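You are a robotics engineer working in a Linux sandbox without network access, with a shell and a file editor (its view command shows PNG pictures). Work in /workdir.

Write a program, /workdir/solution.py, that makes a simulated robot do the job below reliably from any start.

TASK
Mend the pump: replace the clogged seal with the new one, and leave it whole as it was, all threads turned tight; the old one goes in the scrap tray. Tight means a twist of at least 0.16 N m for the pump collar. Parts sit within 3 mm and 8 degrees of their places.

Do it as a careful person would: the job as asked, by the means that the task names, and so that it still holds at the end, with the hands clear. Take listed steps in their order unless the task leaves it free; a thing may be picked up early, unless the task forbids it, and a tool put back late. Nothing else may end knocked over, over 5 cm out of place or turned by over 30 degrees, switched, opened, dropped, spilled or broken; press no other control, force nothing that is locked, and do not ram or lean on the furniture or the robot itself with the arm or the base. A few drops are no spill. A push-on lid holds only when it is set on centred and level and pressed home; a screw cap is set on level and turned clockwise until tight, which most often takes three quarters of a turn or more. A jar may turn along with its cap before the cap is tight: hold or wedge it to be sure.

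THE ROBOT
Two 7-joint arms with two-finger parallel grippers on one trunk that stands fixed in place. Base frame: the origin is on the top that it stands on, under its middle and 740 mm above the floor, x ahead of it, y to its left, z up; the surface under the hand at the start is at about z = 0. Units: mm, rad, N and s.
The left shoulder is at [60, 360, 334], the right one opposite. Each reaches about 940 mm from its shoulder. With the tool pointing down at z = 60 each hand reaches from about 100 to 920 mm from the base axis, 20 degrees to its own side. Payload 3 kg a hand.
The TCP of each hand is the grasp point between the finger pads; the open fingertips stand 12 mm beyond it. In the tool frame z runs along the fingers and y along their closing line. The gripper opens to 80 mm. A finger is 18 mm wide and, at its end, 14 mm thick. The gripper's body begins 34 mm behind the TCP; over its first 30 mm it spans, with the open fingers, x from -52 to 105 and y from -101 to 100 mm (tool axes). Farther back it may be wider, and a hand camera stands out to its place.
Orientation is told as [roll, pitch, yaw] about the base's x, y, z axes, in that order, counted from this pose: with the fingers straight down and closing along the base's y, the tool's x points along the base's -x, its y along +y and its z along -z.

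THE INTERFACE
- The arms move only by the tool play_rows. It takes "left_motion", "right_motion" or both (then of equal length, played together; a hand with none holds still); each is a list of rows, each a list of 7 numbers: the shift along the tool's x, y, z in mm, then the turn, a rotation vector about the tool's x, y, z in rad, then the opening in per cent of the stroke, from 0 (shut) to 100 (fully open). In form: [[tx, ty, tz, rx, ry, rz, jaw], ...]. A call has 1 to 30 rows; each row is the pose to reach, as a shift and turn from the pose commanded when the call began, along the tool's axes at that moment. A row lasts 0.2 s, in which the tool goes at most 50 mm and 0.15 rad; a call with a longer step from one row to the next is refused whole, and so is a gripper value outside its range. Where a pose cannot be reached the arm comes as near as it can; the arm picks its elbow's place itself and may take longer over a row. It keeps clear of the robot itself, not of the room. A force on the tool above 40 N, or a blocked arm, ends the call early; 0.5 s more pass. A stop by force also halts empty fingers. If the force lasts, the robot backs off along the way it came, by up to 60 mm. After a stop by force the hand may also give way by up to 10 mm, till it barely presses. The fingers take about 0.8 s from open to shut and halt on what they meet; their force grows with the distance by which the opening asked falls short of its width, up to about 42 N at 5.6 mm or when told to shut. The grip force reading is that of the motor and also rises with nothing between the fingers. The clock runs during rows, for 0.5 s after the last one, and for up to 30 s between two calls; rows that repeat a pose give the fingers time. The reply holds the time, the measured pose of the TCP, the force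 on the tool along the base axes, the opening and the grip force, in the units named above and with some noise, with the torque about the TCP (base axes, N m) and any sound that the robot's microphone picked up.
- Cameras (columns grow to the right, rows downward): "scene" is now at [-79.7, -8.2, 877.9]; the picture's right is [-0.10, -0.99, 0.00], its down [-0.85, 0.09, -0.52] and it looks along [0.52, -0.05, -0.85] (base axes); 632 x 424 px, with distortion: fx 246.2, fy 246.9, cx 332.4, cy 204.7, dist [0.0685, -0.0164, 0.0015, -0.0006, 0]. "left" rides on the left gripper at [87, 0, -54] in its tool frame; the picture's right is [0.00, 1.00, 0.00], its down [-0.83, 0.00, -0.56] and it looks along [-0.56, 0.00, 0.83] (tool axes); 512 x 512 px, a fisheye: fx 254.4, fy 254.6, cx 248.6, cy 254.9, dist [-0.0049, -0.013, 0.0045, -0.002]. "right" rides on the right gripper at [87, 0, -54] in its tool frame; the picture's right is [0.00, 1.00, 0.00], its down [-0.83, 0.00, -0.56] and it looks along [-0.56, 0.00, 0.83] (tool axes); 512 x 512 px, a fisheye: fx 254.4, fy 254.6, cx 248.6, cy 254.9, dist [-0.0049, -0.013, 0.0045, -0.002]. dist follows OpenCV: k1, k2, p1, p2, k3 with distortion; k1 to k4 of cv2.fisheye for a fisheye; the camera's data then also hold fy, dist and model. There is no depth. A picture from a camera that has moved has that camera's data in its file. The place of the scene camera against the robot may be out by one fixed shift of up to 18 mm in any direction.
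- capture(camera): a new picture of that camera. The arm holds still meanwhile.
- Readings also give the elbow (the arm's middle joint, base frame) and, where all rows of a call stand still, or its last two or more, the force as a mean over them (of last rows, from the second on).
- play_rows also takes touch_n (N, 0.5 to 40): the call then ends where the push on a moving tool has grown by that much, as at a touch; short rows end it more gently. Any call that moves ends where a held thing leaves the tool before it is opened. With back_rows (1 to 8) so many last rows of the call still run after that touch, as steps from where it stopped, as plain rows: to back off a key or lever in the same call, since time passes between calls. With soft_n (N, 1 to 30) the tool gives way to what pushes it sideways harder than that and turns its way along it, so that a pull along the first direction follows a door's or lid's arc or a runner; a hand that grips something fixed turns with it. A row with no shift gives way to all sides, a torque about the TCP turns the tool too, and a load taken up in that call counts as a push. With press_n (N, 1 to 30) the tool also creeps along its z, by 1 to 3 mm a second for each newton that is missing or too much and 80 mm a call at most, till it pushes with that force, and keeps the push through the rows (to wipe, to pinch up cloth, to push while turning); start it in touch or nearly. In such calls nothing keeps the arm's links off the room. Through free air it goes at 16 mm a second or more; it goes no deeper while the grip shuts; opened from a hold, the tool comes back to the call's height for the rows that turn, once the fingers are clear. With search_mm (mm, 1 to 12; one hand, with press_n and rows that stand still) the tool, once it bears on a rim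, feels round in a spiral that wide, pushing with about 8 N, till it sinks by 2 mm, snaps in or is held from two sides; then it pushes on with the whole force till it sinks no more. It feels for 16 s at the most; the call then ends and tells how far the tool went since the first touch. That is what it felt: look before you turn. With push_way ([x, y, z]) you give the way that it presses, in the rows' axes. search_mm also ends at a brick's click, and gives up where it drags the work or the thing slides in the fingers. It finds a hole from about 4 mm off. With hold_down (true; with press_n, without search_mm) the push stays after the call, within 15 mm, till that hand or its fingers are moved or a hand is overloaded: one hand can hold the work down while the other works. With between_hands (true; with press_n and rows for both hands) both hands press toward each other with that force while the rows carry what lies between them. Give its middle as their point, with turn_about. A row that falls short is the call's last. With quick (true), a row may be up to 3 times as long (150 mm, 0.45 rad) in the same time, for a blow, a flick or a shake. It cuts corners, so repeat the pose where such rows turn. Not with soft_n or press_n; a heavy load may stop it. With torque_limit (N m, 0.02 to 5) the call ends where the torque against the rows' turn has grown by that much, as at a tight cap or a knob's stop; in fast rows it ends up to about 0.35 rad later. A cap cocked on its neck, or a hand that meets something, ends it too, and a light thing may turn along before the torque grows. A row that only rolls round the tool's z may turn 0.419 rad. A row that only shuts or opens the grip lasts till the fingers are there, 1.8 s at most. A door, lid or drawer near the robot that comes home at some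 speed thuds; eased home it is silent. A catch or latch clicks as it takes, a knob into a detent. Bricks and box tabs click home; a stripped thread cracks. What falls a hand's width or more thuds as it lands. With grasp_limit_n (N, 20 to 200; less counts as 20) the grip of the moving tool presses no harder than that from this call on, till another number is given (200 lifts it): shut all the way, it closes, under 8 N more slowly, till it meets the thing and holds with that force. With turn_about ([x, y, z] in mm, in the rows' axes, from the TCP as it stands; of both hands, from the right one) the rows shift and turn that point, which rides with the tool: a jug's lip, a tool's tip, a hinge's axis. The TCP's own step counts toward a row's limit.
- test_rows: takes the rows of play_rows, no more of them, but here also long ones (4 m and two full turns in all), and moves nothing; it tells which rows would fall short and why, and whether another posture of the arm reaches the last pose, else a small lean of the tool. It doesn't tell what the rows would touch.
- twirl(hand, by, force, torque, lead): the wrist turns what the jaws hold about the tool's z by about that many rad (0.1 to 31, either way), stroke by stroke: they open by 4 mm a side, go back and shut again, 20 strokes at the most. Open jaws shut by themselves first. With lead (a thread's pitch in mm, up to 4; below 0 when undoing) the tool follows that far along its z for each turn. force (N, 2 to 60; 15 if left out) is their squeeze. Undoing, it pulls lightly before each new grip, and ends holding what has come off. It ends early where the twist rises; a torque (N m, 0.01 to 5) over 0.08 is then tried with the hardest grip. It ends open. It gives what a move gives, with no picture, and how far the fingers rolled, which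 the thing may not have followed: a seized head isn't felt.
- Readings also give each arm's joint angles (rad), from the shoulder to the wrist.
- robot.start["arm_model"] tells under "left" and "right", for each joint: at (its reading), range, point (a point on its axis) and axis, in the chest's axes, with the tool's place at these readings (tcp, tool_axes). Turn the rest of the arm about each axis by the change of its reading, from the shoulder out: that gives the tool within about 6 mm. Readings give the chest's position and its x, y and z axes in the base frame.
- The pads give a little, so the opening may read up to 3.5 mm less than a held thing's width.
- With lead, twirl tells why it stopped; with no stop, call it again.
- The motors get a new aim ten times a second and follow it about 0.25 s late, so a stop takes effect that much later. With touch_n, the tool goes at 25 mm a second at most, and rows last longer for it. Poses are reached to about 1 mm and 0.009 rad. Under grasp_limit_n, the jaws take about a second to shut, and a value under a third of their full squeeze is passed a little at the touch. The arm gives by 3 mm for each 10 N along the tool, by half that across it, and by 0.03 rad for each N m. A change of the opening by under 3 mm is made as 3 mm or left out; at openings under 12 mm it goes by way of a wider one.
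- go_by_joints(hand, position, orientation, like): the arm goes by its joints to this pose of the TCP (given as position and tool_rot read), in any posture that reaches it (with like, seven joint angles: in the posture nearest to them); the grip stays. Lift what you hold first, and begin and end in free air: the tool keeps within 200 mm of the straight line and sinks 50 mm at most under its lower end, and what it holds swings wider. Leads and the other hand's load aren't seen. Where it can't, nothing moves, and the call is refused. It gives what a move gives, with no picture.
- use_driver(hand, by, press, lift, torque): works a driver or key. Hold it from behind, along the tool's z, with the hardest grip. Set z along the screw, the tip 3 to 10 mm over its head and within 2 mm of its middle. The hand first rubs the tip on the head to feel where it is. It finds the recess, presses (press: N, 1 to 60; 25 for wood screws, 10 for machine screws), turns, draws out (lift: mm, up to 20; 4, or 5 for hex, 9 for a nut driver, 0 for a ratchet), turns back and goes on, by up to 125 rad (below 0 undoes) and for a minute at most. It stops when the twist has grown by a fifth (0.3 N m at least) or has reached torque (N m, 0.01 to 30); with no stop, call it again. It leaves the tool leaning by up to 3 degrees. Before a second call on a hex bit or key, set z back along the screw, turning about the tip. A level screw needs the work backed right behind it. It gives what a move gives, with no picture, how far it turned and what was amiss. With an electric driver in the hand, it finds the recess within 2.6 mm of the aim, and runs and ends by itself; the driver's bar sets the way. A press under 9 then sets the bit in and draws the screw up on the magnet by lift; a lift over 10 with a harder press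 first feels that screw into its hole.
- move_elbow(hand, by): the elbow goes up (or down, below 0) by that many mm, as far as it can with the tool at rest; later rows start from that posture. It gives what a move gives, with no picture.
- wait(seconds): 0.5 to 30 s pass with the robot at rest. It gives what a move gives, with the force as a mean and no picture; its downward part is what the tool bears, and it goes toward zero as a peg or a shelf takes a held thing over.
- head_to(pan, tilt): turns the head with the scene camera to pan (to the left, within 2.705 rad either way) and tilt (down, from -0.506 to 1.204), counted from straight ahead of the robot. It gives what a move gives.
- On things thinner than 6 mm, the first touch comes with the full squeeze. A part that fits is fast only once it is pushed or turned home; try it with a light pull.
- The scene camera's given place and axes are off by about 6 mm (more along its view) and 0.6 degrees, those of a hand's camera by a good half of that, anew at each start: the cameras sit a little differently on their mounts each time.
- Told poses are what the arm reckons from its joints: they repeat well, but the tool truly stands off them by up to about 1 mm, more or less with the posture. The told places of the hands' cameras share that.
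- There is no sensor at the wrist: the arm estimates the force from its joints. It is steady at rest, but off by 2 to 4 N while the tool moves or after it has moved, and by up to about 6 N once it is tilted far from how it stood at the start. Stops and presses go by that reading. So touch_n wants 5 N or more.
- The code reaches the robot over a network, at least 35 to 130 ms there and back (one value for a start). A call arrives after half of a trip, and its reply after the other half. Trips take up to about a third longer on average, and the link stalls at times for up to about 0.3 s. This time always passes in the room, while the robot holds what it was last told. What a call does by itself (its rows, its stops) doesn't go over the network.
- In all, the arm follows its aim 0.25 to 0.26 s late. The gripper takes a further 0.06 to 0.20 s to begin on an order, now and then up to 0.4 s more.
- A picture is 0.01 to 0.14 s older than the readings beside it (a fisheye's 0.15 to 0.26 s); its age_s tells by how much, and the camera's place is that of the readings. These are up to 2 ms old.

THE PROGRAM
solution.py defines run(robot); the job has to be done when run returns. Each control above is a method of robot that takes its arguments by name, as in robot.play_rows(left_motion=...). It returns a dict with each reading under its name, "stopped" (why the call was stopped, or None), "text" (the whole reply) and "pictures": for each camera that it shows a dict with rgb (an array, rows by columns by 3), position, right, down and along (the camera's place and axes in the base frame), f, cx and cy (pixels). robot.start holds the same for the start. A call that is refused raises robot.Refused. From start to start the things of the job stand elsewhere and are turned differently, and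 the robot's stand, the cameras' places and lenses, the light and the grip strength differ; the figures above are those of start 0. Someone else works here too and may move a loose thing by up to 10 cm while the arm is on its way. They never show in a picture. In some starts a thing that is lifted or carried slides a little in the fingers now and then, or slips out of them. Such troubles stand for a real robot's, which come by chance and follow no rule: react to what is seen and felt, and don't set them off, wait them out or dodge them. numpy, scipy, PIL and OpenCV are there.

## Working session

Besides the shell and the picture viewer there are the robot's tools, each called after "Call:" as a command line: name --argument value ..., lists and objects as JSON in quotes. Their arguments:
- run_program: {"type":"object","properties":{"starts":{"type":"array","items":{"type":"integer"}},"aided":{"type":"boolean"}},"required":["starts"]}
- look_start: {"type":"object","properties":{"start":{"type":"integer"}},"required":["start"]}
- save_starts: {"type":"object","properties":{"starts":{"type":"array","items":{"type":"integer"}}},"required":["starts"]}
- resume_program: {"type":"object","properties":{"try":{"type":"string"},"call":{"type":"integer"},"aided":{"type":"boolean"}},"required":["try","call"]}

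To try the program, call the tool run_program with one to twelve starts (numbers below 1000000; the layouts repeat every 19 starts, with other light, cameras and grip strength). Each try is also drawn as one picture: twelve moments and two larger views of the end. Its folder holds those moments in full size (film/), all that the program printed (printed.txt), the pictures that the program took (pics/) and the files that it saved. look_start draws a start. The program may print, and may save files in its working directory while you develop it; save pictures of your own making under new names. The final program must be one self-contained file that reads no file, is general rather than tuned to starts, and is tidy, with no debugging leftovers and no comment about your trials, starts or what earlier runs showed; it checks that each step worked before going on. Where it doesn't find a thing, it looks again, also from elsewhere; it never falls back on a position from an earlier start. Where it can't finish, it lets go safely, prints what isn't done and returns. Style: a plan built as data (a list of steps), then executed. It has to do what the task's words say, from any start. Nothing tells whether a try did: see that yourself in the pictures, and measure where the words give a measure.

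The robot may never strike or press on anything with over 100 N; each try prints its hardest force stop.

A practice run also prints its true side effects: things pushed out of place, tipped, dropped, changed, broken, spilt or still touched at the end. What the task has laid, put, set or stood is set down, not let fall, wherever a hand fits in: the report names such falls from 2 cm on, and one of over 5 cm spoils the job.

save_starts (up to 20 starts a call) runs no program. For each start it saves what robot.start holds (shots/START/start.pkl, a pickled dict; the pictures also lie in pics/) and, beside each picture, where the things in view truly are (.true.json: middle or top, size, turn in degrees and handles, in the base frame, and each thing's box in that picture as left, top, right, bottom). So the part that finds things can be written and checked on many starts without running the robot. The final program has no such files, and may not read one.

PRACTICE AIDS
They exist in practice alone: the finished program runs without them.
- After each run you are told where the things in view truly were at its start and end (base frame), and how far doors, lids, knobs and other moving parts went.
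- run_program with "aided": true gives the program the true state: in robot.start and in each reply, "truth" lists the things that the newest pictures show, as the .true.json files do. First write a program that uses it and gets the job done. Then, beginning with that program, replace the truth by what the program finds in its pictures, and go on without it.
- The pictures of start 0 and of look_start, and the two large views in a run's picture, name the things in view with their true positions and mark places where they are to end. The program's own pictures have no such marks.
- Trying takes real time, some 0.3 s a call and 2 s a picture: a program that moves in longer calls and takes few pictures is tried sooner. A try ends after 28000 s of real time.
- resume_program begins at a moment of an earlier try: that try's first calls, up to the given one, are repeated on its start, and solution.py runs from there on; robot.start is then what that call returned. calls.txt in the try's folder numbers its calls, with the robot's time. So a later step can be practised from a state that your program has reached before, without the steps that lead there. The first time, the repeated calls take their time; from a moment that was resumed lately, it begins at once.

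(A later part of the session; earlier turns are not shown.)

```bash
cd /workdir; sed -n 135,165p src/d_plan.py; cat src/e_body.py
```

```text
    def strain(self, hand, path):
        """The cost of postures near the joints' limits, with a low elbow or with a rolled forearm."""
        arm, q = self.arms[hand], path[:, 0]
        axes, origins = arm.frames(q)
        elbow = axes[:, 3] @ arm.point[3] + origins[:, 3]
        return (60 * np.maximum(0.12 - arm.spare(path).min(1), 0) + np.maximum(630 - elbow[:, 2], 0) / 15
                + np.maximum(-60 - elbow[:, 0], 0) / 8 + 2 * np.abs(q[:, 4]) + 1.5 * np.abs(q[:, 2]))

    def lookouts(self, place, balls):
        """Stations from which a hand's camera looks down on a place, each from another side; balls go by hand."""
        x, y, z, yaw, pitch = combinations((-70, 0, 70), (-70, 0, 70), (70, 120, 190), YAWS[::3], PITCHES[:4])
        offsets, best = np.column_stack([x, y, z]), {}
        costs = np.linalg.norm(offsets - (70 if place[2] > 100 else 120) * UP, axis=1) / 3 + tilt_cost(pitch, 0) / 2
        chosen = costs + self.random.uniform(0, 60, len(costs)) < 60
        found = [station for hand in HANDS for station in self.stations(
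            hand, place + offsets[chosen], facing(yaw, pitch)[chosen], costs[chosen], balls[hand], (), [], tries=800)]
        for station in sorted(found, key=lambda station: station.cost):
            best.setdefault(tuple(station.axes[:2, 0] > 0), station)
        return list(best.values())

    def grasps(self, hand, name, pitch, roll=0.0):
        """Stations at which the hand can take a part."""
        part, thing = PARTS[name], self.room.things[name]
        square = thing.on_side or thing.fallen and part.spout
        axes = facing(thing.yaw + (YAWS[::18] if square else SPOUT_YAWS if part.spout else YAWS), pitch, roll)
        points = thing.place + max(part.grip, tip_height(part, pitch, roll)) * UP
        if thing.fallen:
            points = thing.place + np.maximum(part.depth(thing.axes), tip_height(part, pitch, roll)) * UP
            ahead, across = unit(axes[:, :, 0] * [1, 1, 0]), axes[:, :, 1] * [1, 1, 0]
            points = points + max(part.spout - part.radius, 0) / 2 * (across @ thing.axes[:, :1]) * across
            topward = max(17 - (part.height / 2 if thing.on_side else part.radius), 3.5)    # for the tips to clear the table later
# ------------------------------------------------------------------ moving the robot

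class Body:
    """Moves the arms and keeps the latest readings."""

    def __init__(self, robot, planner):
        self.robot, self.planner, self.now = robot, planner, dict(robot.start)
        self.opening = {hand: min(self.now[hand + "_gripper_width"], 80.0) for hand in HANDS}
        self.load = {hand: np.empty((0, 4)) for hand in HANDS}
        self.aim = {hand: self.pose(hand)[1] for hand in HANDS}
        self.perch = {hand: 0.0 for hand in HANDS}    # the height at which each hand was last in free air
        self.heard = ""

    def call(self, control, **arguments):
        reply = getattr(self.robot, control)(**arguments)
        self.now.update(reply)
        self.heard += " ".join(line for line in reply["text"].splitlines() if line.startswith("heard"))
        return reply

    def pose(self, hand):
        axes = Rotation.from_euler("xyz", self.now[hand + "_tool_rot"]).as_matrix() * [-1, 1, -1]
        return np.array(self.now[hand + "_position"], float), axes

    def joints(self, hand):
        return np.array(self.now[hand + "_joint angles"], float)

    def width(self, hand):
        return self.now[hand + "_gripper_width"]

    def lift_force(self, hand):
        return self.now[hand + "_wrist_force"][2]

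    def balls(self, hand):
        """The gripper and its load, in the tool's axes."""
        return np.vstack([gripper_balls(max(self.width(hand), self.opening[hand])), self.load[hand]])

    def play(self, hand, shifts, spins=0.0, **options):
        """Play rows of shifts (base axes) and turns about the vertical; tell whether they ran to their end."""
        axes = self.pose(hand)[1]
        if Rotation.from_matrix(axes.T @ self.aim[hand]).magnitude() < 0.02:
            axes = self.aim[hand]
        spins = np.broadcast_to(spins, len(shifts))
        rows = np.column_stack([np.array(shifts) @ axes, np.outer(spins, axes[2]), np.full(len(spins), self.opening[hand] / 0.8)])
        reply = self.call("play_rows", **{hand + "_motion": rows.tolist()}, **options)
        self.aim[hand] = axes if reply["stopped"] else about_z(spins[-1]) @ axes
        if "out of reach" in reply["text"]:
            self.planner.shun(hand, self.joints(hand))
            raise Trouble(f"the {hand} arm does not reach that far")
        return not reply["stopped"]

    def slide(self, hand, shift, pace=12.0, stay=0, **options):
        """Shift the hand by pace mm a row and hold it there for stay more rows."""
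        rows = int(np.clip(math.ceil(np.linalg.norm(shift) / pace), 1, 30 - stay))
        return self.play(hand, np.outer(np.minimum(np.arange(1, rows + stay + 1) / rows, 1), shift), **options)

    def rise_to(self, hand, height, **options):
        if height > self.pose(hand)[0][2] + 1:
            self.slide(hand, (height - self.pose(hand)[0][2]) * UP, **options)

    def spin(self, hand, angle, rise=0.0, pace=0.14, **options):
        """Turn the hand about the vertical; tell how far it went and whether it ran to its end."""
        before = self.pose(hand)[1]
        shares = np.linspace(0, 1, 2 + int(abs(angle) / pace))[1:]
        free = self.play(hand, np.outer(shares, rise * UP), shares * angle, **options)
        return angle / 2 + wrap(heading(self.pose(hand)[1] @ before.T) - angle / 2), free

    def jaws(self, hand, opening, **options):
        if opening != self.opening[hand] or options:
            self.opening[hand] = opening
            self.play(hand, [np.zeros(3)], **options)

    def lower(self, hand, height, overrun=0.0):
        """Go straight down to a height of the TCP, or by overrun below it; return the height at which it ends.

        A touch ends the move. One that comes early is tried again, as the force reading may mislead.
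        """
        for _ in range(4):
            top = self.pose(hand)[0][2]
            brisk = np.arange(5, top - height - 5, 5)[:20]
            done = brisk[-1] if len(brisk) else 0
            drops = np.r_[brisk, np.linspace(done, top - height + overrun, 9)[1:]]
            free = self.play(hand, np.outer(-drops, UP), touch_n=7)
            reached = self.pose(hand)[0][2]
            if free or reached < height + 1.5 or reached > top - 1:
                break
        return reached

    def hop(self, hand, posture, pose=None, splits=2):
        """Go to a posture, if need be in shorter hops; tell whether the robot would do it."""
        point, axes = pose or (value[0] for value in self.planner.arms[hand].tool(posture[None]))
        angles = Rotation.from_matrix(axes * [-1, 1, -1]).as_euler("xyz")
        try:
            stopped = self.call("go_by_joints", hand=hand, position=point.tolist(), orientation=angles.tolist(),
                                like=posture.tolist())["stopped"]
        except self.robot.Refused:
            if splits:
                return self.hop(hand, (self.joints(hand) + posture) / 2, None, splits - 1) and self.hop(hand, posture, pose, splits - 1)
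            self.planner.shun(hand, posture)
            return False
        self.aim[hand], self.perch[hand] = axes, self.pose(hand)[0][2]
        if stopped:
            raise Trouble(f"the {hand} arm was stopped on its way: {stopped}")
        return True

    def travel(self, hand, posture, pose=None):
        """Take the hand through free air to a posture, and there to the exact pose if one is given."""
        arm = self.planner.arms[hand]
        for _ in range(3):
            start, hops = self.joints(hand), []
            route = self.planner.route(hand, start, posture, self.balls(hand), self.joints(other(hand))) or []
            for a, b in zip([start] + route, route):
                length = np.linalg.norm(np.diff(arm.tool(np.linspace(a, b, 9))[0], axis=0), axis=1).sum()
                count = 1 + int(max(np.abs((b - a) * [1, 1, 1, 1, 1, 1, 0.4]).max() / 0.8, length / 220))
                hops += list(np.linspace(a, b, count + 1)[1:])
            if hops and all(self.hop(hand, hop) for hop in hops[:-1]) and self.hop(hand, posture, pose):
                return
        raise Trouble(f"there is no free way for the {hand} arm")

    def approach(self, station, point=None, axes=None):
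        """Go to the outer end of a station, or to a pose close to that."""
        arm = self.planner.arms[station.hand]
        low, high = arm.tool(station.path[[0, -1]])[0]
        point = station.point + high - low if point is None else point
        axes = station.axes if axes is None else axes
        self.travel(station.hand, arm.solve(point, axes, station.path[-1:])[0][0], (point, axes))

    def rest(self, *hands):
        """Take arms out of the way; where the other arm bars the way, that one goes first."""
        for hand in hands:
            start, beside = self.joints(hand), self.joints(other(hand))
            if np.abs(start - REST).max() > 0.2:
                barred = not self.planner.route(hand, start, REST, self.balls(hand), beside, effort=0)
                if barred and np.abs(beside - REST).max() > 0.2:
                    self.travel(other(hand), REST)
                self.travel(hand, REST)

    def picture(self, camera):
        """A picture that is taken once everything has come to rest."""
        self.call("wait", seconds=0.5)
        return self.call("capture", camera=camera)["pictures"][camera]
```

```bash
cd /workdir; cat src/f1_view.py
```

```text
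# ------------------------------------------------------------------ pictures

class View:
    """A picture with its camera."""

    def __init__(self, picture):
        self.picture, self.position = picture, np.array(picture["position"], float)
        self.axes = np.array([picture[key] for key in ("right", "down", "along")], float)
        self.rgb, self.tints = np.asarray(picture["rgb"], np.float32), {}
        rows, columns = np.indices(self.rgb.shape[:2])
        off = np.hypot(columns - picture["cx"], rows - picture["cy"]) / picture["f"]
        self.shown = np.float32(off < (1.05 if picture["model"] == "fisheye" else np.inf))

    def project(self, points):
        lens, k = self.picture, self.picture["dist"]
        x, y, z = np.moveaxis(((points - self.position) @ self.axes.T).astype(np.float32), -1, 0)
        if lens["model"] == "fisheye":
            off = np.hypot(x, y) + 1e-6
            angle = np.arctan2(off, z)
            square = np.minimum(angle * angle, 2)
            scale = angle / off * (1 + square * (k[0] + square * (k[1] + square * (k[2] + square * k[3]))))
            x, y = x * scale, y * scale
        else:
            x, y = x / np.maximum(z, 1), y / np.maximum(z, 1)
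            square = np.minimum(x * x + y * y, 3)
            scale = 1 + square * (k[0] + square * (k[1] + square * k[4])) + 2 * (k[2] * y + k[3] * x)
            x, y = x * scale + k[3] * square, y * scale + k[2] * square
        return np.stack([lens["f"] * x + lens["cx"], lens["fy"] * y + lens["cy"]], -1)

    def hide(self, points):
        """Disregard the part of the picture that the points span."""
        cv2.fillConvexPoly(self.shown, cv2.convexHull(np.clip(self.project(points), -2000, 2000).astype(np.int32)), 0)

    def hide_balls(self, balls):
        balls = balls[(balls[:, :3] - self.position) @ self.axes[2] > balls[:, 3]]
        rays = unit(balls[:, :3] - self.position)
        across = unit(np.cross(rays, self.axes[0]))
        for ball, axes in zip(balls, np.stack([across, np.cross(rays, across), rays], 1)):
            self.hide(ball[:3] + ring(1.1 * ball[3], 0, 12) @ axes)

    def tint(self, colour):
        """For each pixel, how surely it has that colour, or a fine grey grain, from 0 to 1."""
        if colour not in self.tints:
            self.tints[colour] = self.grain() if colour == "grain" else self.hue(*HUES[colour])
        return self.tints[colour]

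    def grain(self):
        grey = self.rgb.mean(-1)
        grain = blurred(np.abs(cv2.Laplacian(blurred(grey, 0.9), -1)), 1.2)
        noise = np.median(grain[self.shown > 0])
        colour = np.minimum(2 * blurred(self.tint("red") + self.tint("blue"), 2), 1)
        return blurred(np.clip((grain - 1.3 * noise) / (noise + 0.004 * grey), 0, 1) * (1 - colour), 3)

    def hue(self, channel, low, high):
        rgb = blurred(self.rgb, 0.6)
        lit = rgb[rgb.sum(-1) > 120][::5]
        rgb = rgb / np.median(lit / lit.mean(1, keepdims=True), axis=0)
        excess = (rgb[..., channel] - np.delete(rgb, channel, -1).max(-1)) / (rgb.sum(-1) + 30)
        return np.clip((excess - low) / (high - low), 0, 1)

    @cached_property
    def edges(self):
        """For each pixel, how clear an edge it is on, as a vector at twice the angle of the edge's normal."""
        square = slopes(blurred(self.rgb, 0.9)) ** 2
        power = np.abs(square).sum(-1) + 1e-3
        nearby, noise = blurred(power, 3), np.percentile(power[self.shown > 0], 30)
        clarity = np.maximum(power - 0.7 * nearby, 0) / (0.4 * power + 0.7 * nearby + 3 * noise + 1)
        edges = self.shown * clarity * square.sum(-1) / power
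        return np.dstack([edges.real, edges.imag]).astype(np.float32)

    @cached_property
    def stripes(self):
        """For each pixel, how clearly fine stripes run there, as a vector like those of the edges."""
        grey = blurred(self.rgb.mean(-1), 0.7)
        square = slopes(grey - blurred(grey, 2.5)) ** 2
        sums = blurred(np.dstack([square.real, square.imag, np.abs(square)]), 1.8)
        noise = np.median(np.abs(square)[self.shown > 0])
        return (sums[..., :2] / (sums[..., 2:] + 4 * noise + 1) * self.shown[..., None]).astype(np.float32)

    def normals(self, lines):
        """The pixels of lines (points, each followed by its direction) and the normals there."""
        pixels = self.project(lines[..., :3])
        return pixels, unit(self.project(lines[..., :3] + lines[..., 3:]) - pixels + 1e-6)[..., ::-1] * [1, -1]

    def match(self, lines):
        """How well the lines lie on edges, as far as they show: about 1 at best."""
        pixels, normals = self.normals(lines[None])
        return along(self.edges, pixels, normals).sum() / max(sample(self.shown, pixels).sum(), len(lines) / 2, 1)

    def slide(self, lines, reach):
        """The shift, within the reach along each axis, that brings the lines on the clearest edges."""
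        shifts, normals = combinations(*(about(0, far, 1.2) for far in reach)).T, self.normals(lines)[1]
        return shifts[np.argmax(along(self.edges, self.project(lines[:, :3] + shifts[:, None]), normals).sum(1))]

    def settle(self, lines, pivot, spread):
        """The small shift and turn about the pivot that fit the lines to the edges; spread tells how far they may go."""
        numbers, nudges = np.zeros(6), np.vstack([np.zeros(6), 0.1 * np.eye(6)])
        for reach in (2, 2, 1.5, 1.5, 1.2, 1.2, 1.2, 1.2):
            moves, offsets = (numbers + nudges) * spread, reach * np.linspace(-2, 2, 17)
            pixels, normals = self.normals(carried(lines - np.r_[pivot, 0, 0, 0], pivot + moves[:, :3], turned(moves[:, 3:])))
            across = along(self.edges, pixels[0][:, None] + offsets[:, None] * normals[0][:, None], normals[0][:, None])
            votes = np.maximum(across, 0) ** 3 * np.exp(-0.5 * (offsets / reach) ** 2)
            misses, weights = votes @ offsets / (votes.sum(1) + 1e-9), np.minimum(votes.max(1), 1)
            rates = ((pixels[1:] - pixels[0]) * normals[0]).sum(-1) / 0.1
            numbers += np.linalg.solve(rates * weights @ rates.T + np.eye(6), rates * weights @ misses - numbers)
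        move = numbers * spread
        return move[:3], turned(move[3:])


HUES = {"red": (0, 0.1, 0.3), "green": (1, 0.015, 0.06), "blue": (2, 0.04, 0.14)}


def blurred(layer, width):
    return cv2.GaussianBlur(layer, (0, 0), width)


def slopes(layer):
    return cv2.Sobel(layer, -1, 1, 0, ksize=1) + 1j * cv2.Sobel(layer, -1, 0, 1, ksize=1)


def sample(layer, pixels):
    return cv2.remap(layer, np.float32(pixels), None, cv2.INTER_LINEAR)


def along(layer, pixels, normals):
    """How clearly the edges or stripes of a layer run along lines with these normals: from -1 to 1."""
    vectors, (x, y) = sample(layer, pixels), np.moveaxis(normals, -1, 0)
    return vectors[..., 0] * (x * x - y * y) + vectors[..., 1] * 2 * x * y


def climb(score, start, spread, rounds=9, size=120):
    """The numbers near start that score best, found by a cloud of trials that draws together; and their score."""
    random, middle, cover = np.random.default_rng(0), np.array(start, float), np.diag(np.square(spread))
    for _ in range(rounds):
        trials = random.multivariate_normal(middle, cover, size)
        best = trials[np.argsort(-score(trials))[:size // 8]]
        middle, cover = best.mean(0), (best - middle).T @ (best - middle) / len(best)
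    return middle, score(middle[None])[0]


def seek(score, values, peaks=3):
    """Try every combination of the values, then climb from the best few; return the best numbers and their score."""
    trials = combinations(*values).T
    steps = np.array([value[1] - value[0] if len(value) > 1 else 1e-6 for value in values])
    scores = np.concatenate([score(chunk) for chunk in np.array_split(trials, 1 + len(trials) // 2000)])
    found = []
    for _ in range(peaks):
        best = trials[np.argmax(scores)]
        found.append(climb(score, best, steps / 2))
        scores[(np.abs(trials - best) < 2.5 * steps).all(1)] = -np.inf
    return max(found, key=lambda peak: peak[1])


def about(middle, reach, step):
    count = round(reach / step)
    return middle + step * np.arange(-count, count + 1)


# ------------------------------------------------------------------ things as patterns of colour

@dataclass
class Pattern:
    """Points of a thing that have a colour, and points round about that do not."""
    colour: str
    inside: np.ndarray
    outside: np.ndarray
    step: float          # how finely it has to be sought
    turn: float          # how far round it has to be sought

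    def scorer(self, view):
        """Scores poses (x, y, yaw): 1 where it is seen whole, 0 where it is hidden and -1 where it is missing."""
        tint = view.tint(self.colour)
        layers = [(points, (layer * view.shown).astype(np.float32)) for points, layer in ((self.inside, 2 * tint - 1), (self.outside, -1.5 * tint))]

        def score(poses):
            turn, place = about_z(poses[:, 2]).swapaxes(1, 2), poses[:, None] * [1, 1, 0]
            return sum(sample(layer, view.project(points @ turn + place)).mean(1) for points, layer in layers)
        return score


def ring(radius, height, count):
    angles = np.arange(count) * math.tau / count
    return np.column_stack([radius * np.cos(angles), radius * np.sin(angles), np.full(count, height)])


def rim(half_x, half_y, height, count=32):
    """Points round a level rectangle."""
    points = ring(1, 0, count)
    return points / np.abs(points).max(1, keepdims=True) * [half_x, half_y, 0] + height * UP


def leaflet_pattern():
    """The green jugs that are printed on the leaflet."""
    prints = [(155, 226, 33, 24), (-99, 54, 34, 34), (104, 43, 26, 18), (49, 216, 19, 13), (-52, 212, 15, 11),
              (-154, 215, 19, 13), (152, 126, 18, 13), (50, 124, 16, 11), (-52, 123, 14, 10)]
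    inside = np.vstack([rim(0.6 * wide, 0.6 * high, 0, 8) + [y, up, 0] for y, up, wide, high in prints])
    outside = np.vstack([rim(wide + 15, high + 15, 0, 12) + [y, up, 0] for y, up, wide, high in prints])
    face = np.array([[0, 1, 0], [math.sin(LEAFLET_LEAN), 0, math.cos(LEAFLET_LEAN)], [0, 0, 0]])
    foot = np.array([-LEAFLET_DEPTH / 2, 0, 0])
    return Pattern("green", foot + inside @ face, foot + outside @ face, 14, 48 * DEG)


PATTERNS = {
    "leaflet": leaflet_pattern(),
    "jug": Pattern("green", rim(48, 48, 68), np.vstack([rim(62, 62, 68), rim(76, 76, 68)]), 10, 40 * DEG),
    "tray": Pattern("red", np.vstack([rim(50, 40, 22), rim(25, 20, 22, 8)]), rim(61, 51, 22), 12, 90 * DEG),
    "new seal": Pattern("blue", ring(10, 12, 12), ring(20, 12, 12), 5, 0),
    "spring": Pattern("grain", np.vstack([ring(5, 2, 6), ring(9.5, 7, 12), ring(9.5, 13, 12), ring(5, 18, 6)]), ring(26, 10, 24), 3, 0),
    "standing spring": Pattern("grain", np.vstack([ring(8.5, up, 12) for up in (2, 9, 16, 23)]), ring(24, 11, 24), 3, 0),
}


def spot(view, name, middle, reach):
    """Seek a thing round a place by its pattern; return it with its score."""
    pattern = PATTERNS[name]
    xs, ys = (about(at, far, pattern.step) for at, far in zip(middle, np.broadcast_to(reach, 2)))
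    (x, y, yaw), score = seek(pattern.scorer(view), (xs, ys, about(0, pattern.turn, 8 * DEG)))
    return Thing(np.array([x, y, 0.0]), yaw), score


def shows(view, name, thing):
    """The score of a thing's pattern just where the thing is thought to be."""
    return PATTERNS[name].scorer(view)(np.array([[*thing.place[:2], thing.yaw]]))[0]


# ------------------------------------------------------------------ things as outlines

def stroke(start, end, pitch=3.0):
    """A straight edge as lines: points along it, each followed by its direction."""
    way = np.subtract(end, start)
    count = math.ceil(np.linalg.norm(way) / pitch)
    return np.hstack([start + np.outer((np.arange(count) + 0.5) / count, way), np.tile(unit(way), (count, 1))])


def carried(lines, place, axes):
    """Lines given in a thing's own axes, for one pose of it or for several."""
    axes = axes.swapaxes(-1, -2)
    return np.concatenate([lines[:, :3] @ axes + place[..., None, :], lines[:, 3:] @ axes], -1)


def outline(rings, eye, others=()):
    """The edges of upright cylinders that show from the eye, past one another and past the others."""
    lines, away, bearing = [], math.hypot(*eye[:2]), math.atan2(eye[1], eye[0])
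    for radius, low, high in rings:
        around = ring(1, 0, int(3 * radius) + 6)
        lines += [np.hstack([radius * around + height * UP, np.cross(UP, around)]) for height in {low, high}]
        for side in (-1, 1) if high > low and away > radius else ():
            foot = about_z(bearing + side * math.acos(radius / away)) @ [radius, 0, 0]
            lines.append(stroke(foot + low * UP, foot + high * UP))
    lines = np.vstack(lines)
    for radius, low, high in (*rings, *others):
        points, way = lines[:, :3], eye - lines[:, :3]
        enter, leave = np.sort((np.array([[low + 0.1], [high - 0.1]]) - points[:, 2]) / way[:, 2], 0).clip(0, 1)
        nearest = np.clip(-(points * way)[:, :2].sum(1) / (way[:, :2] ** 2).sum(1), enter, leave)
        inside = np.linalg.norm((points + nearest[:, None] * way)[:, :2], axis=1) < radius - 0.1
        lines = lines[~(inside & (leave > enter) & (high > low))]
    return lines


def spout_outline(part, eye):
    """The edges of the head's spout that show from the eye."""
    across, up = math.copysign(4.9, eye[1]), 15.1 + math.copysign(3.6, eye[2] - 15)
    faces = [[(-4.9, up), (4.9, up)]] * int(abs(eye[2] - 15) > 20) + [[(across, 11.5), (across, 18.7)]] * int(abs(eye[1]) > 25)
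    return np.vstack([stroke((part.radius + 4, *edge), (part.spout - 2, *edge), 2) for edge in set(sum(faces, []))]
                     + [stroke((part.spout, *a), (part.spout, *b), 2) for a, b in faces] + [np.empty((0, 6))])


def part_outline(view, part, thing, body=True, spout=True):
    axes = thing.axes
    foot = part.foot(thing.place, axes)
    eye = (view.position - foot) @ axes
    lines = ([outline(part.rings, eye)] if body else []) + ([spout_outline(part, eye)] if spout and part.spout else [])
    return carried(np.vstack(lines), foot, axes)


def pad_outline(opening):
    """The edges of the finger pads as a hand's camera sees them, in the tool's axes."""
    corners = np.array([(8.6, 0.3, 9.1), (8.6, 9.7, 9.3), (8.6, 9.9, -5.2),
                        (-9.4, 8.9, -5.8), (-9.4, 0.6, -5.7), (-9.4, 0.5, -1.2)])
    lines = np.vstack([stroke(a, b, 1.3) for a, b in zip(corners, corners[1:])]) + [0, opening / 2, 0, 0, 0, 0]
    return np.vstack([lines, lines * [1, -1, 1, 1, -1, 1]])


def sight(view, name, thing, reach):
    """Seek a part by its outline, turned any way only if the reach is long."""
    part, sweep = PARTS[name], math.pi if reach > 15 else 0.25

    def slid(yaw):
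        lines = part_outline(view, part, replace(thing, yaw=yaw), spout=thing.on_side)
        shift = view.slide(lines, (reach, reach, 0))
        return view.match(lines + np.r_[shift, 0, 0, 0]), Thing(thing.place + shift, yaw, thing.lie)

    found = max(map(slid, about(thing.yaw, sweep * thing.on_side, (8 if part.spout else 12) * DEG)), key=itemgetter(0))[1]
    if part.spout:
        found = max((replace(found, yaw=yaw) for yaw in about(found.yaw, 0.08 if thing.on_side else sweep, 1.5 * DEG)),
                    key=lambda trial: view.match(part_outline(view, part, trial, body=False)))
    spread = (2, 2, 0, 0, 0, 0.05 * bool(part.spout or thing.on_side))
    shift, turn = view.settle(part_outline(view, part, found), found.place, spread)
    return Thing(found.place + shift, found.yaw + heading(turn), found.lie)


def recognise(view, name, thing, reach, lies):
    """Seek a part in each of the lies; return the one that accounts for the most edges, with its score."""
    sights = [sight(view, name, replace(thing, lie=lie), reach) for lie in lies]
    outlines = [part_outline(view, PARTS[name], found) for found in sights]
    best = np.argmax([view.match(lines) * len(lines) ** 0.75 for lines in outlines])
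    return sights[best], view.match(outlines[best])


def coiling(view, spring):
    """How well the stripes in the picture run along the coils of the spring."""
    part, axes = PARTS["spring"], spring.axes
    foot = part.foot(spring.place, axes)
    coils = [(part.radius - 0.7, height, height) for height in np.arange(1, part.height, 2)]
    lines = outline(coils, (view.position - foot) @ axes, [(part.radius - 0.9, 0, part.height)])
    return along(view.stripes, *view.normals(carried(lines, foot, axes)[None])).mean()


def sight_spring(view, thing, reach):
    """Seek the spring by its grain, and tell by its coils how it stands or lies; return it with its score."""
    found, score = spot(view, "spring", thing.place, reach)
    if score < 0.4:
        return found, 0.0
    standing = spot(view, "standing spring", found.place, 9)[0]
    lying = max((Thing(found.place, yaw, ON_SIDE) for yaw in about(thing.yaw, math.pi / 2, 5 * DEG)), key=partial(coiling, view))
    found = standing if coiling(view, standing) > 0.78 * coiling(view, lying) else lying
    return found, (score + coiling(view, found)) / 2


def pump_outline(view, axis, heights):
    """The edges of the barrel and of the parts that are in the pump, with their undersides at the given heights."""
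    solid, spring = list(BARREL), []
    for name, height in heights.items():
        (spring if name == "spring" else solid).extend(np.add(PARTS[name].rings, (0, height, height)).tolist())
    return carried(outline(solid, view.position - axis, spring), axis, np.eye(3))
```

```bash
cd /workdir; cat src/f2_eyes.py; cat src/z_dev.py src/z_drop.py src/z_drop2.py
```

```text
# ------------------------------------------------------------------ finding the things

HEAD_TURNS = ((0.0, 1.15), (0.35, 1.0), (-0.35, 1.0))
TABLE_MIDDLE, TABLE_REACH = (250, 0), (320, 440)
STRAY = 125.0            # how far round its last place a thing is sought
SURE_AFAR = {"jug": 0.3, "tray": 0.55, "new seal": 0.55, "leaflet": 0.2}
SURE_NEAR = {"jug": 0.28, "tray": 0.4, "head": 0.42, "spring": 0.41, "collar": 0.47, "old seal": 0.45, "new seal": 0.45}


class Eyes:
    """Finds the things: roughly with the scene camera, and exactly with the cameras on the hands."""

    def __init__(self, body, room):
        self.body, self.room = body, room
        self.mounts = {}                  # place and axes of each hand's camera, in the tool's axes
        self.afar = {}                    # the things as the scene camera last saw them
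        self.scene_shift = np.zeros(3)    # what its places are out by
        self.first = None                 # its picture before anything was touched
        self.mirages = []                 # places where a part was seen, but the fingers found none

    def calibrate(self, hand):
        """Find how a hand's camera sits, by the finger pads that it sees."""
        for opening in (80, 65, 50):
            self.body.jaws(hand, opening)
            view, (point, axes) = View(self.body.picture(hand)), self.body.pose(hand)
            view.position, view.axes = (view.position - point) @ axes, view.axes @ axes
            lines = pad_outline(self.body.width(hand))
            view.position = view.position - view.slide(lines, (12, 8, 15))
            for _ in range(2):
                shift, turn = view.settle(lines, view.position, (3, 2, 4, 0.006, 0.006, 0.006))
                view.position, view.axes = view.position - shift @ turn, view.axes @ turn
            if view.match(lines) > 0.65:
                self.mounts[hand] = view.position, view.axes
                return
        raise Trouble(f"the {hand} camera does not show the fingers")

    def overview(self):
        """A picture of the scene without the arms."""
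        view = View(self.body.picture("scene"))
        for hand, arm in self.body.planner.arms.items():
            view.hide_balls(arm.balls(self.body.joints(hand)[None], self.body.balls(hand))[0] + [0, 0, 0, 10])
        return view

    def close_view(self, hand, hold):
        """A picture from a hand, without the gripper and what it holds."""
        view, (point, axes) = View(self.body.picture(hand)), self.body.pose(hand)
        place, turn = self.mounts[hand]
        view.position, view.axes = point + axes @ place, turn @ axes.T
        view.hide_balls(posed(gripper_balls(self.body.width(hand)), point[None], axes[None])[0])
        if hold and hold.hand == hand:
            part = PARTS[hold.name]
            hull = np.vstack([ring(part.radius + 1, height, 16) for height in (-3, part.height)])
            view.hide(point + (hold.place + hull @ hold.axes.T) @ axes.T)
        return view

    def survey(self):
        """Seek the things all over the table, turning the head for those that do not show."""
        for pan, tilt in HEAD_TURNS:
            self.body.call("head_to", pan=pan, tilt=tilt)
            view = self.first = self.overview()
            for name in SURE_AFAR.keys() - self.afar.keys():
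                thing, score = spot(view, name, TABLE_MIDDLE, TABLE_REACH)
                if score > SURE_AFAR[name]:
                    self.afar[name] = thing
            if len(self.afar) == len(SURE_AFAR):
                break
        missing = SURE_AFAR.keys() - self.afar.keys() - {"leaflet"}
        if missing:
            raise Trouble(f"there is no {' and no '.join(sorted(missing))} to be seen")
        self.first.hide(self.afar["new seal"].place + np.vstack([ring(20, height, 12) for height in (0, 16)]))
        self.correct(np.zeros(3))

    def correct(self, shift):
        """Enter what the scene camera saw in the room, put right by the shift."""
        self.scene_shift = shift
        self.room.things.update({name: Thing(thing.place + shift, thing.yaw) for name, thing in self.afar.items()})

    def glance(self):
        """See from afar whether loose things were moved; enter and name those that were."""
        view, moved = self.overview(), []
        for name in sorted(self.afar.keys() - {"jug"}):
            known = self.afar[name]
            found, score = spot(view, name, known.place, STRAY)
            if score > max(shows(view, name, known) + 0.3, SURE_AFAR[name]) and math.dist(found.place, known.place) > 8:
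                self.afar[name], self.room.things[name] = found, Thing(found.place + self.scene_shift, found.yaw)
                moved.append(name)
        return moved

    def changes(self, lost):
        """Places where a lost part may be: they look otherwise than at first, and no other thing is known to be there."""
        view, things = self.overview(), self.room.without(lost).things
        view.position = view.position + self.scene_shift
        view.hide(things["jug"].place + np.vstack([rim(60, 60, 0), rim(57, 57, 72), ring(20, CLEAR, 12)]))
        for name in PARTS.keys() & things.keys():
            part, axes = PARTS[name], things[name].axes
            view.hide_balls(part.balls(part.foot(things[name].place, axes), axes) + [0, 0, 0, 4])
        change = np.linalg.norm(blurred(view.rgb - self.first.rgb, 0.8), axis=-1)
        change = np.maximum(change / np.median(change) - 2, 0) * view.shown * self.first.shown
        grid = combinations(about(TABLE_MIDDLE[0], TABLE_REACH[0], 5), about(0, TABLE_REACH[1] + 80, 5), [12]).T
        marks = np.maximum(sample(blurred(change, 2) - blurred(change, 5), view.project(grid[None]))[0], 0)
        marks *= np.exp(-np.linalg.norm(grid - self.room.things[lost].place, axis=1) / 400)
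        places = []
        while marks.max() > 0.15 and len(places) < 3:
            near = np.linalg.norm(grid - grid[marks.argmax()], axis=1) < 50
            places.append(self.room.floor(np.average(grid[near], 0, marks[near])))
            marks[near] = 0
        return places

    def pump(self, view, reach):
        """Where the pump's axis is, or None if too little of it shows."""
        heights = {name: thing.place[2] for name, thing in self.room.things.items() if thing.site == "pump"}
        axis = self.room.things["jug"].place
        axis = axis + view.slide(pump_outline(view, axis, heights), (reach, reach, 0))
        for _ in range(2):
            axis = axis + view.settle(pump_outline(view, axis, heights), axis, (2, 2, 0, 0, 0, 0))[0]
        return axis if view.match(pump_outline(view, axis, heights)) > SURE_NEAR["jug"] else None

    def tray(self, view):
        found, score = spot(view, "tray", self.room.things["tray"].place, STRAY)
        return found if score > SURE_NEAR["tray"] else None

    def part(self, view, name, lost):
        """Seek a part where it is thought to be, and then round about; None if it does not show.

        One that was lost may rest in any way. Less is asked of a likeness that is found where it is expected.
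        """
        known, sure = self.room.things[name], SURE_NEAR[name] - 0.1 * lost
        lies, reach = ((UPRIGHT, *PARTS[name].lies), 30) if lost else ([known.lie], 12)
        found, score = self.candidate(view, name, known, reach, lies)
        score += 0.15 * (not lost and math.dist(found.place, known.place) < 4)
        if score < sure + 0.15 and (lost or not known.fallen):
            tiles = itertools.product(about(0, STRAY - 25, 50), about(0, STRAY - 25, 50), [0])
            stray = max((self.candidate(view, name, Thing(self.room.floor(known.place + tile), known.yaw), 25, [UPRIGHT])
                         for tile in tiles), key=itemgetter(1))
            found, score = max((found, score), self.candidate(view, name, stray[0], 20, lies) if lost else stray, key=itemgetter(1))
        return replace(found, place=self.room.floor(found.place)) if score > sure else None

    def candidate(self, view, name, near, reach, lies):
        """What looks most like a part within reach of a place, and its score: 0 where it cannot be that part."""
        found, score = sight_spring(view, near, reach) if name == "spring" else recognise(view, name, near, reach, lies)
        room, axis = self.room.without(name).without("tray"), found.place + np.outer((5, 13), UP)
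        spare = [room.distances(thing, axis) + 12 * (thing == "leaflet") for thing in room.things]
        taken = np.min([room.robot_distance(axis) + 20, *spare]) < 0
        mirage = any(math.dist(found.place, place) < 8 for place in self.mirages)
        miscoloured = PARTS[name] is SEAL and (shows(view, "new seal", found) > -0.3) != (name == "new seal")
        return found, score * (not (taken or mirage or miscoloured))




# ---- development log
import json,builtins,time,traceback
NAMES={'head':'pump head','spring':'pump spring','collar':'pump collar','old seal':'clogged seal','new seal':'new seal','tray':'scrap tray','jug':'green paint jug','leaflet':'pump leaflet'}
np.set_printoptions(suppress=True,precision=1,linewidth=200)
G={'log':[]}
def print(*a):
    s=' '.join(map(str,a)); t=G['job'].body.now['time_s'] if 'job' in G else 0
    with open('log.txt','a') as f: builtins.print('%4.0f'%t,s,file=f)
    if not s.startswith(' ') and not s.endswith(': done'): builtins.print('%4.0f'%t,s[:200])
def wrapm(cls,name):
    def deco(f):
        old=getattr(cls,name); setattr(cls,name,lambda self,*a,**k:f(old,self,*a,**k))
    return deco
@wrapm(Job,'__init__')
def _(old,self,robot): old(self,robot); G['job']=self
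@wrapm(Body,'call')
def _(old,self,control,**a):
    try: r=old(self,control,**a)
    except self.robot.Refused as e: print('   REFUSED',control,a.get('hand'),np.round(a.get('position',0)),e); raise
    for l in r['text'].split('\n'):
        if not l.startswith(('left_','right_','chest','head pan','time_s','left joints','right joints')) and 'as much as was asked' not in l and 'stops so far' not in l and control!='capture': print('   |',control,l[:200])
    if control=='capture':
        j=G['job']; h=j.hold
        G['log'].append(dict(cam=a['camera'],what=['any'],things={n:[*t.place,t.yaw,list(t.lie)] for n,t in j.things.items()},hold=h and [h.name,h.hand,h.place.tolist(),h.axes.tolist(),h.rest.tolist(),bool(h.fallen)],lost=sorted(j.lost),mounts={k:[x.tolist() for x in m] for k,m in j.eyes.mounts.items()},truth=r.get('truth') or [],now={k:v for k,v in self.now.items() if k.startswith(('left_','right_','time'))}))
        json.dump(G['log'],open('looks.json','w'))
    return r
def truth(name):
    T={t['name']:t for t in G['log'][-1]['truth']}; t=T.get(NAMES[name]) or (name=='jug' and (T.get('pump barrel') or T.get('pump plunger') or T.get('pump collar')))
    if not t: return None
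    c=t.get('centre') or t['top']; p=np.array([*c[:2],t.get('foot_top_z',[0])[0]*(name!='jug')]); yaw=(t['yaw']-90)*DEG
    if name=='head' and t.get('tilt') in (0,None): p[:2]-=17.5*np.array([math.cos(yaw),math.sin(yaw)])
    return Thing(p,yaw),t.get('tilt')
def err(name,thing):
    t=truth(name)
    return '' if not t else 'err %s%s%s'%(thing.place-t[0].place,' yaw %.1f'%(wrap(thing.yaw-t[0].yaw)/DEG) if name=='head' else '',' TILT %s'%t[1] if t[1] else '')+(' LIE %s yaw %.0f'%(thing.lie,thing.yaw/DEG) if thing.fallen else '')
@wrapm(Job,'see')
def _(old,self,hand,name):
    G['sc']=[]; before=replace(self.things[name]); r=old(self,hand,name); n='jug' if before.site=='pump' else name
    print('   see #%d'%len(G['log']),hand,name,r,self.things[n].place,'shift',self.things[name].place-before.place,err(n,self.things[n]),'yaw %.1f'%(self.things['head'].yaw/DEG) if 'head' in self.things and (name=='head' or n=='jug') else '',np.round(G['sc'][:1]+sorted(G['sc'][1:])[::-1][:3],2).tolist(),
          'held '+err(self.hold.name,self.held_thing()) if self.hold else '')
    return r
@wrapm(Eyes,'candidate')
def _(old,self,*a): r=old(self,*a); G['sc'].append(float(r[1])); return r
@wrapm(Eyes,'pump')
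def _(old,self,view,reach):
    r=old(self,view,reach); H={n:t.place[2] for n,t in self.room.things.items() if t.site=='pump'}
    G['sc'].append(float(view.match(pump_outline(view,self.room.things['jug'].place if r is None else r,H)))); return r
_spot=spot
def spot(view,name,middle,reach):
    r=_spot(view,name,middle,reach)
    if view.picture['model']!='fisheye': G.setdefault('gl',[]).append('%s %.2f'%(name,r[1]))
    elif name=='tray': G['sc'].append(float(r[1]))
    return r
@wrapm(Eyes,'glance')
def _(old,self):
    G['gl']=[]; r=old(self); print('   glance',*G['gl'],*[('MOVED',n,self.room.things[n].place,err(n,self.room.things[n])) for n in r]); return r
@wrapm(Eyes,'changes')
def _(old,self,n):
    r=old(self,n); t=truth(n); print('   changes',*[p for p in r],'true',t and t[0].place,t and t[1]); return r
@wrapm(Eyes,'correct')
def _(old,self,shift): old(self,shift); print('   afar',G.get('gl'),shift,{n:t.place for n,t in self.afar.items()})
def angles(axes): return (Rotation.from_matrix(axes*[1,-1,-1]).as_euler('yxz')[[2,0,1]]/DEG).round()
@wrapm(Body,'approach')
def _(old,self,station,*a):
    if G.get('st') is not station: print('  station',station.hand,station.point,angles(station.axes))
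    G['st']=station; return old(self,station,*a)
@wrapm(Body,'lower')
def _(old,self,hand,height,**k):
    r=old(self,hand,height,**k); print('   lower',hand,'to %.1f: %+.1f'%(height,r-height),self.now[hand+'_wrist_force']); return r
@wrapm(Body,'spin')
def _(old,self,hand,angle,*a,**k):
    r=old(self,hand,angle,*a,**k)
    if self.opening[hand]==0: print('   spin %.2f of %.2f'%(r[0],angle),r[1],self.pose(hand)[0],self.now[hand+'_wrist_torque'],self.now[hand+'_wrist_force'],'z %.1f'%G['job'].things['collar'].place[2])
    return r
@wrapm(Job,'close_on')
def _(old,self,hand,name):
    old(self,hand,name)
    if name!='collar' or self.things[name].site!='pump': print('   width %.1f'%self.body.width(hand))
@wrapm(Job,'press_home')
def _(old,self,hand): r=old(self,hand); print('   pressed',r,self.held_thing().place); return r
@wrapm(Job,'tug')
def _(old,self,*a): r=old(self,*a); print('   tug',a,r,self.held_thing().place); return r

RNG=np.random.default_rng(int(time.time()*1000)%100000)
def toss(job,name):
    b=job.body
    if name in G.setdefault('tossed',set()): return
    if not job.hold: job.pick(name,"table")
    h=job.hold.hand
    fp=job.planner.free_places
    job.planner.free_places=lambda n,f:(lambda p,c:(p,c+RNG.uniform(0,100,len(c))))(*fp(n,f))
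    try: st,_=job.carry("table")
    finally: job.planner.free_places=fp
    G['tossed'].add(name)
    b.rise_to(h,RNG.uniform(100,170))
    way=unit(np.r_[RNG.normal(size=2),0])
    b.slide(h,-15*way)
    b.opening[h]=80
    hold=job.hold; thing=job.held_thing(); job.hold=None; b.load[h]=np.empty((0,4))
    axes=b.pose(h)[1]
    rows=[[*(k*8*way@axes),0,0,0,0 if k<2 else 100] for k in range(1,6)]
    b.call('play_rows',**{h+'_motion':rows}); b.call('wait',seconds=2)
    job.things[name]=Thing(job.room.floor(thing.place),thing.yaw); job.lost.add(name); print('TOSSED',name)
P=PLAN; PLAN=[]
for st in P:
    if st[1] is Job.bring and (st[2],st[3]) in (("head","table"),("spring","table"),("collar","table"),("old seal","tray"),("new seal","pump")): PLAN.append(("toss "+st[2],toss,st[2]))
    PLAN.append(st)

RNG=np.random.default_rng(int(time.time()*1000)%100000)
def toss(job,name):
    b=job.body
    if name in G.setdefault('tossed',set()): return
    if not job.hold: job.pick(name,"table")
    h=job.hold.hand
    if job.held_thing().place[2]<CLEAR-2: job.lift_out()
    G['tossed'].add(name)
    way=unit(np.r_[RNG.normal(size=2),0])
    b.slide(h,RNG.uniform(15,60)*way)
    b.opening[h]=80
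    hold=job.hold; thing=job.held_thing(); job.hold=None; b.load[h]=np.empty((0,4))
    axes=b.pose(h)[1]
    rows=[[*(k*3*way@axes),0,0,0,0 if k<2 else 100] for k in range(1,6)]
    b.call('play_rows',**{h+'_motion':rows}); b.call('wait',seconds=2)
    job.things[name]=Thing(job.room.floor(thing.place),thing.yaw); job.lost.add(name); print('TOSSED',name,job.things[name].place)
P=PLAN; PLAN=[]; WHICH=RNG.choice(["head","spring","spring","collar","old seal"])
for st in P:
    if st[1] is Job.bring and st[2]==WHICH and st[3]!="pump": PLAN.append(("toss "+st[2],toss,st[2]))
    PLAN.append(st)
```

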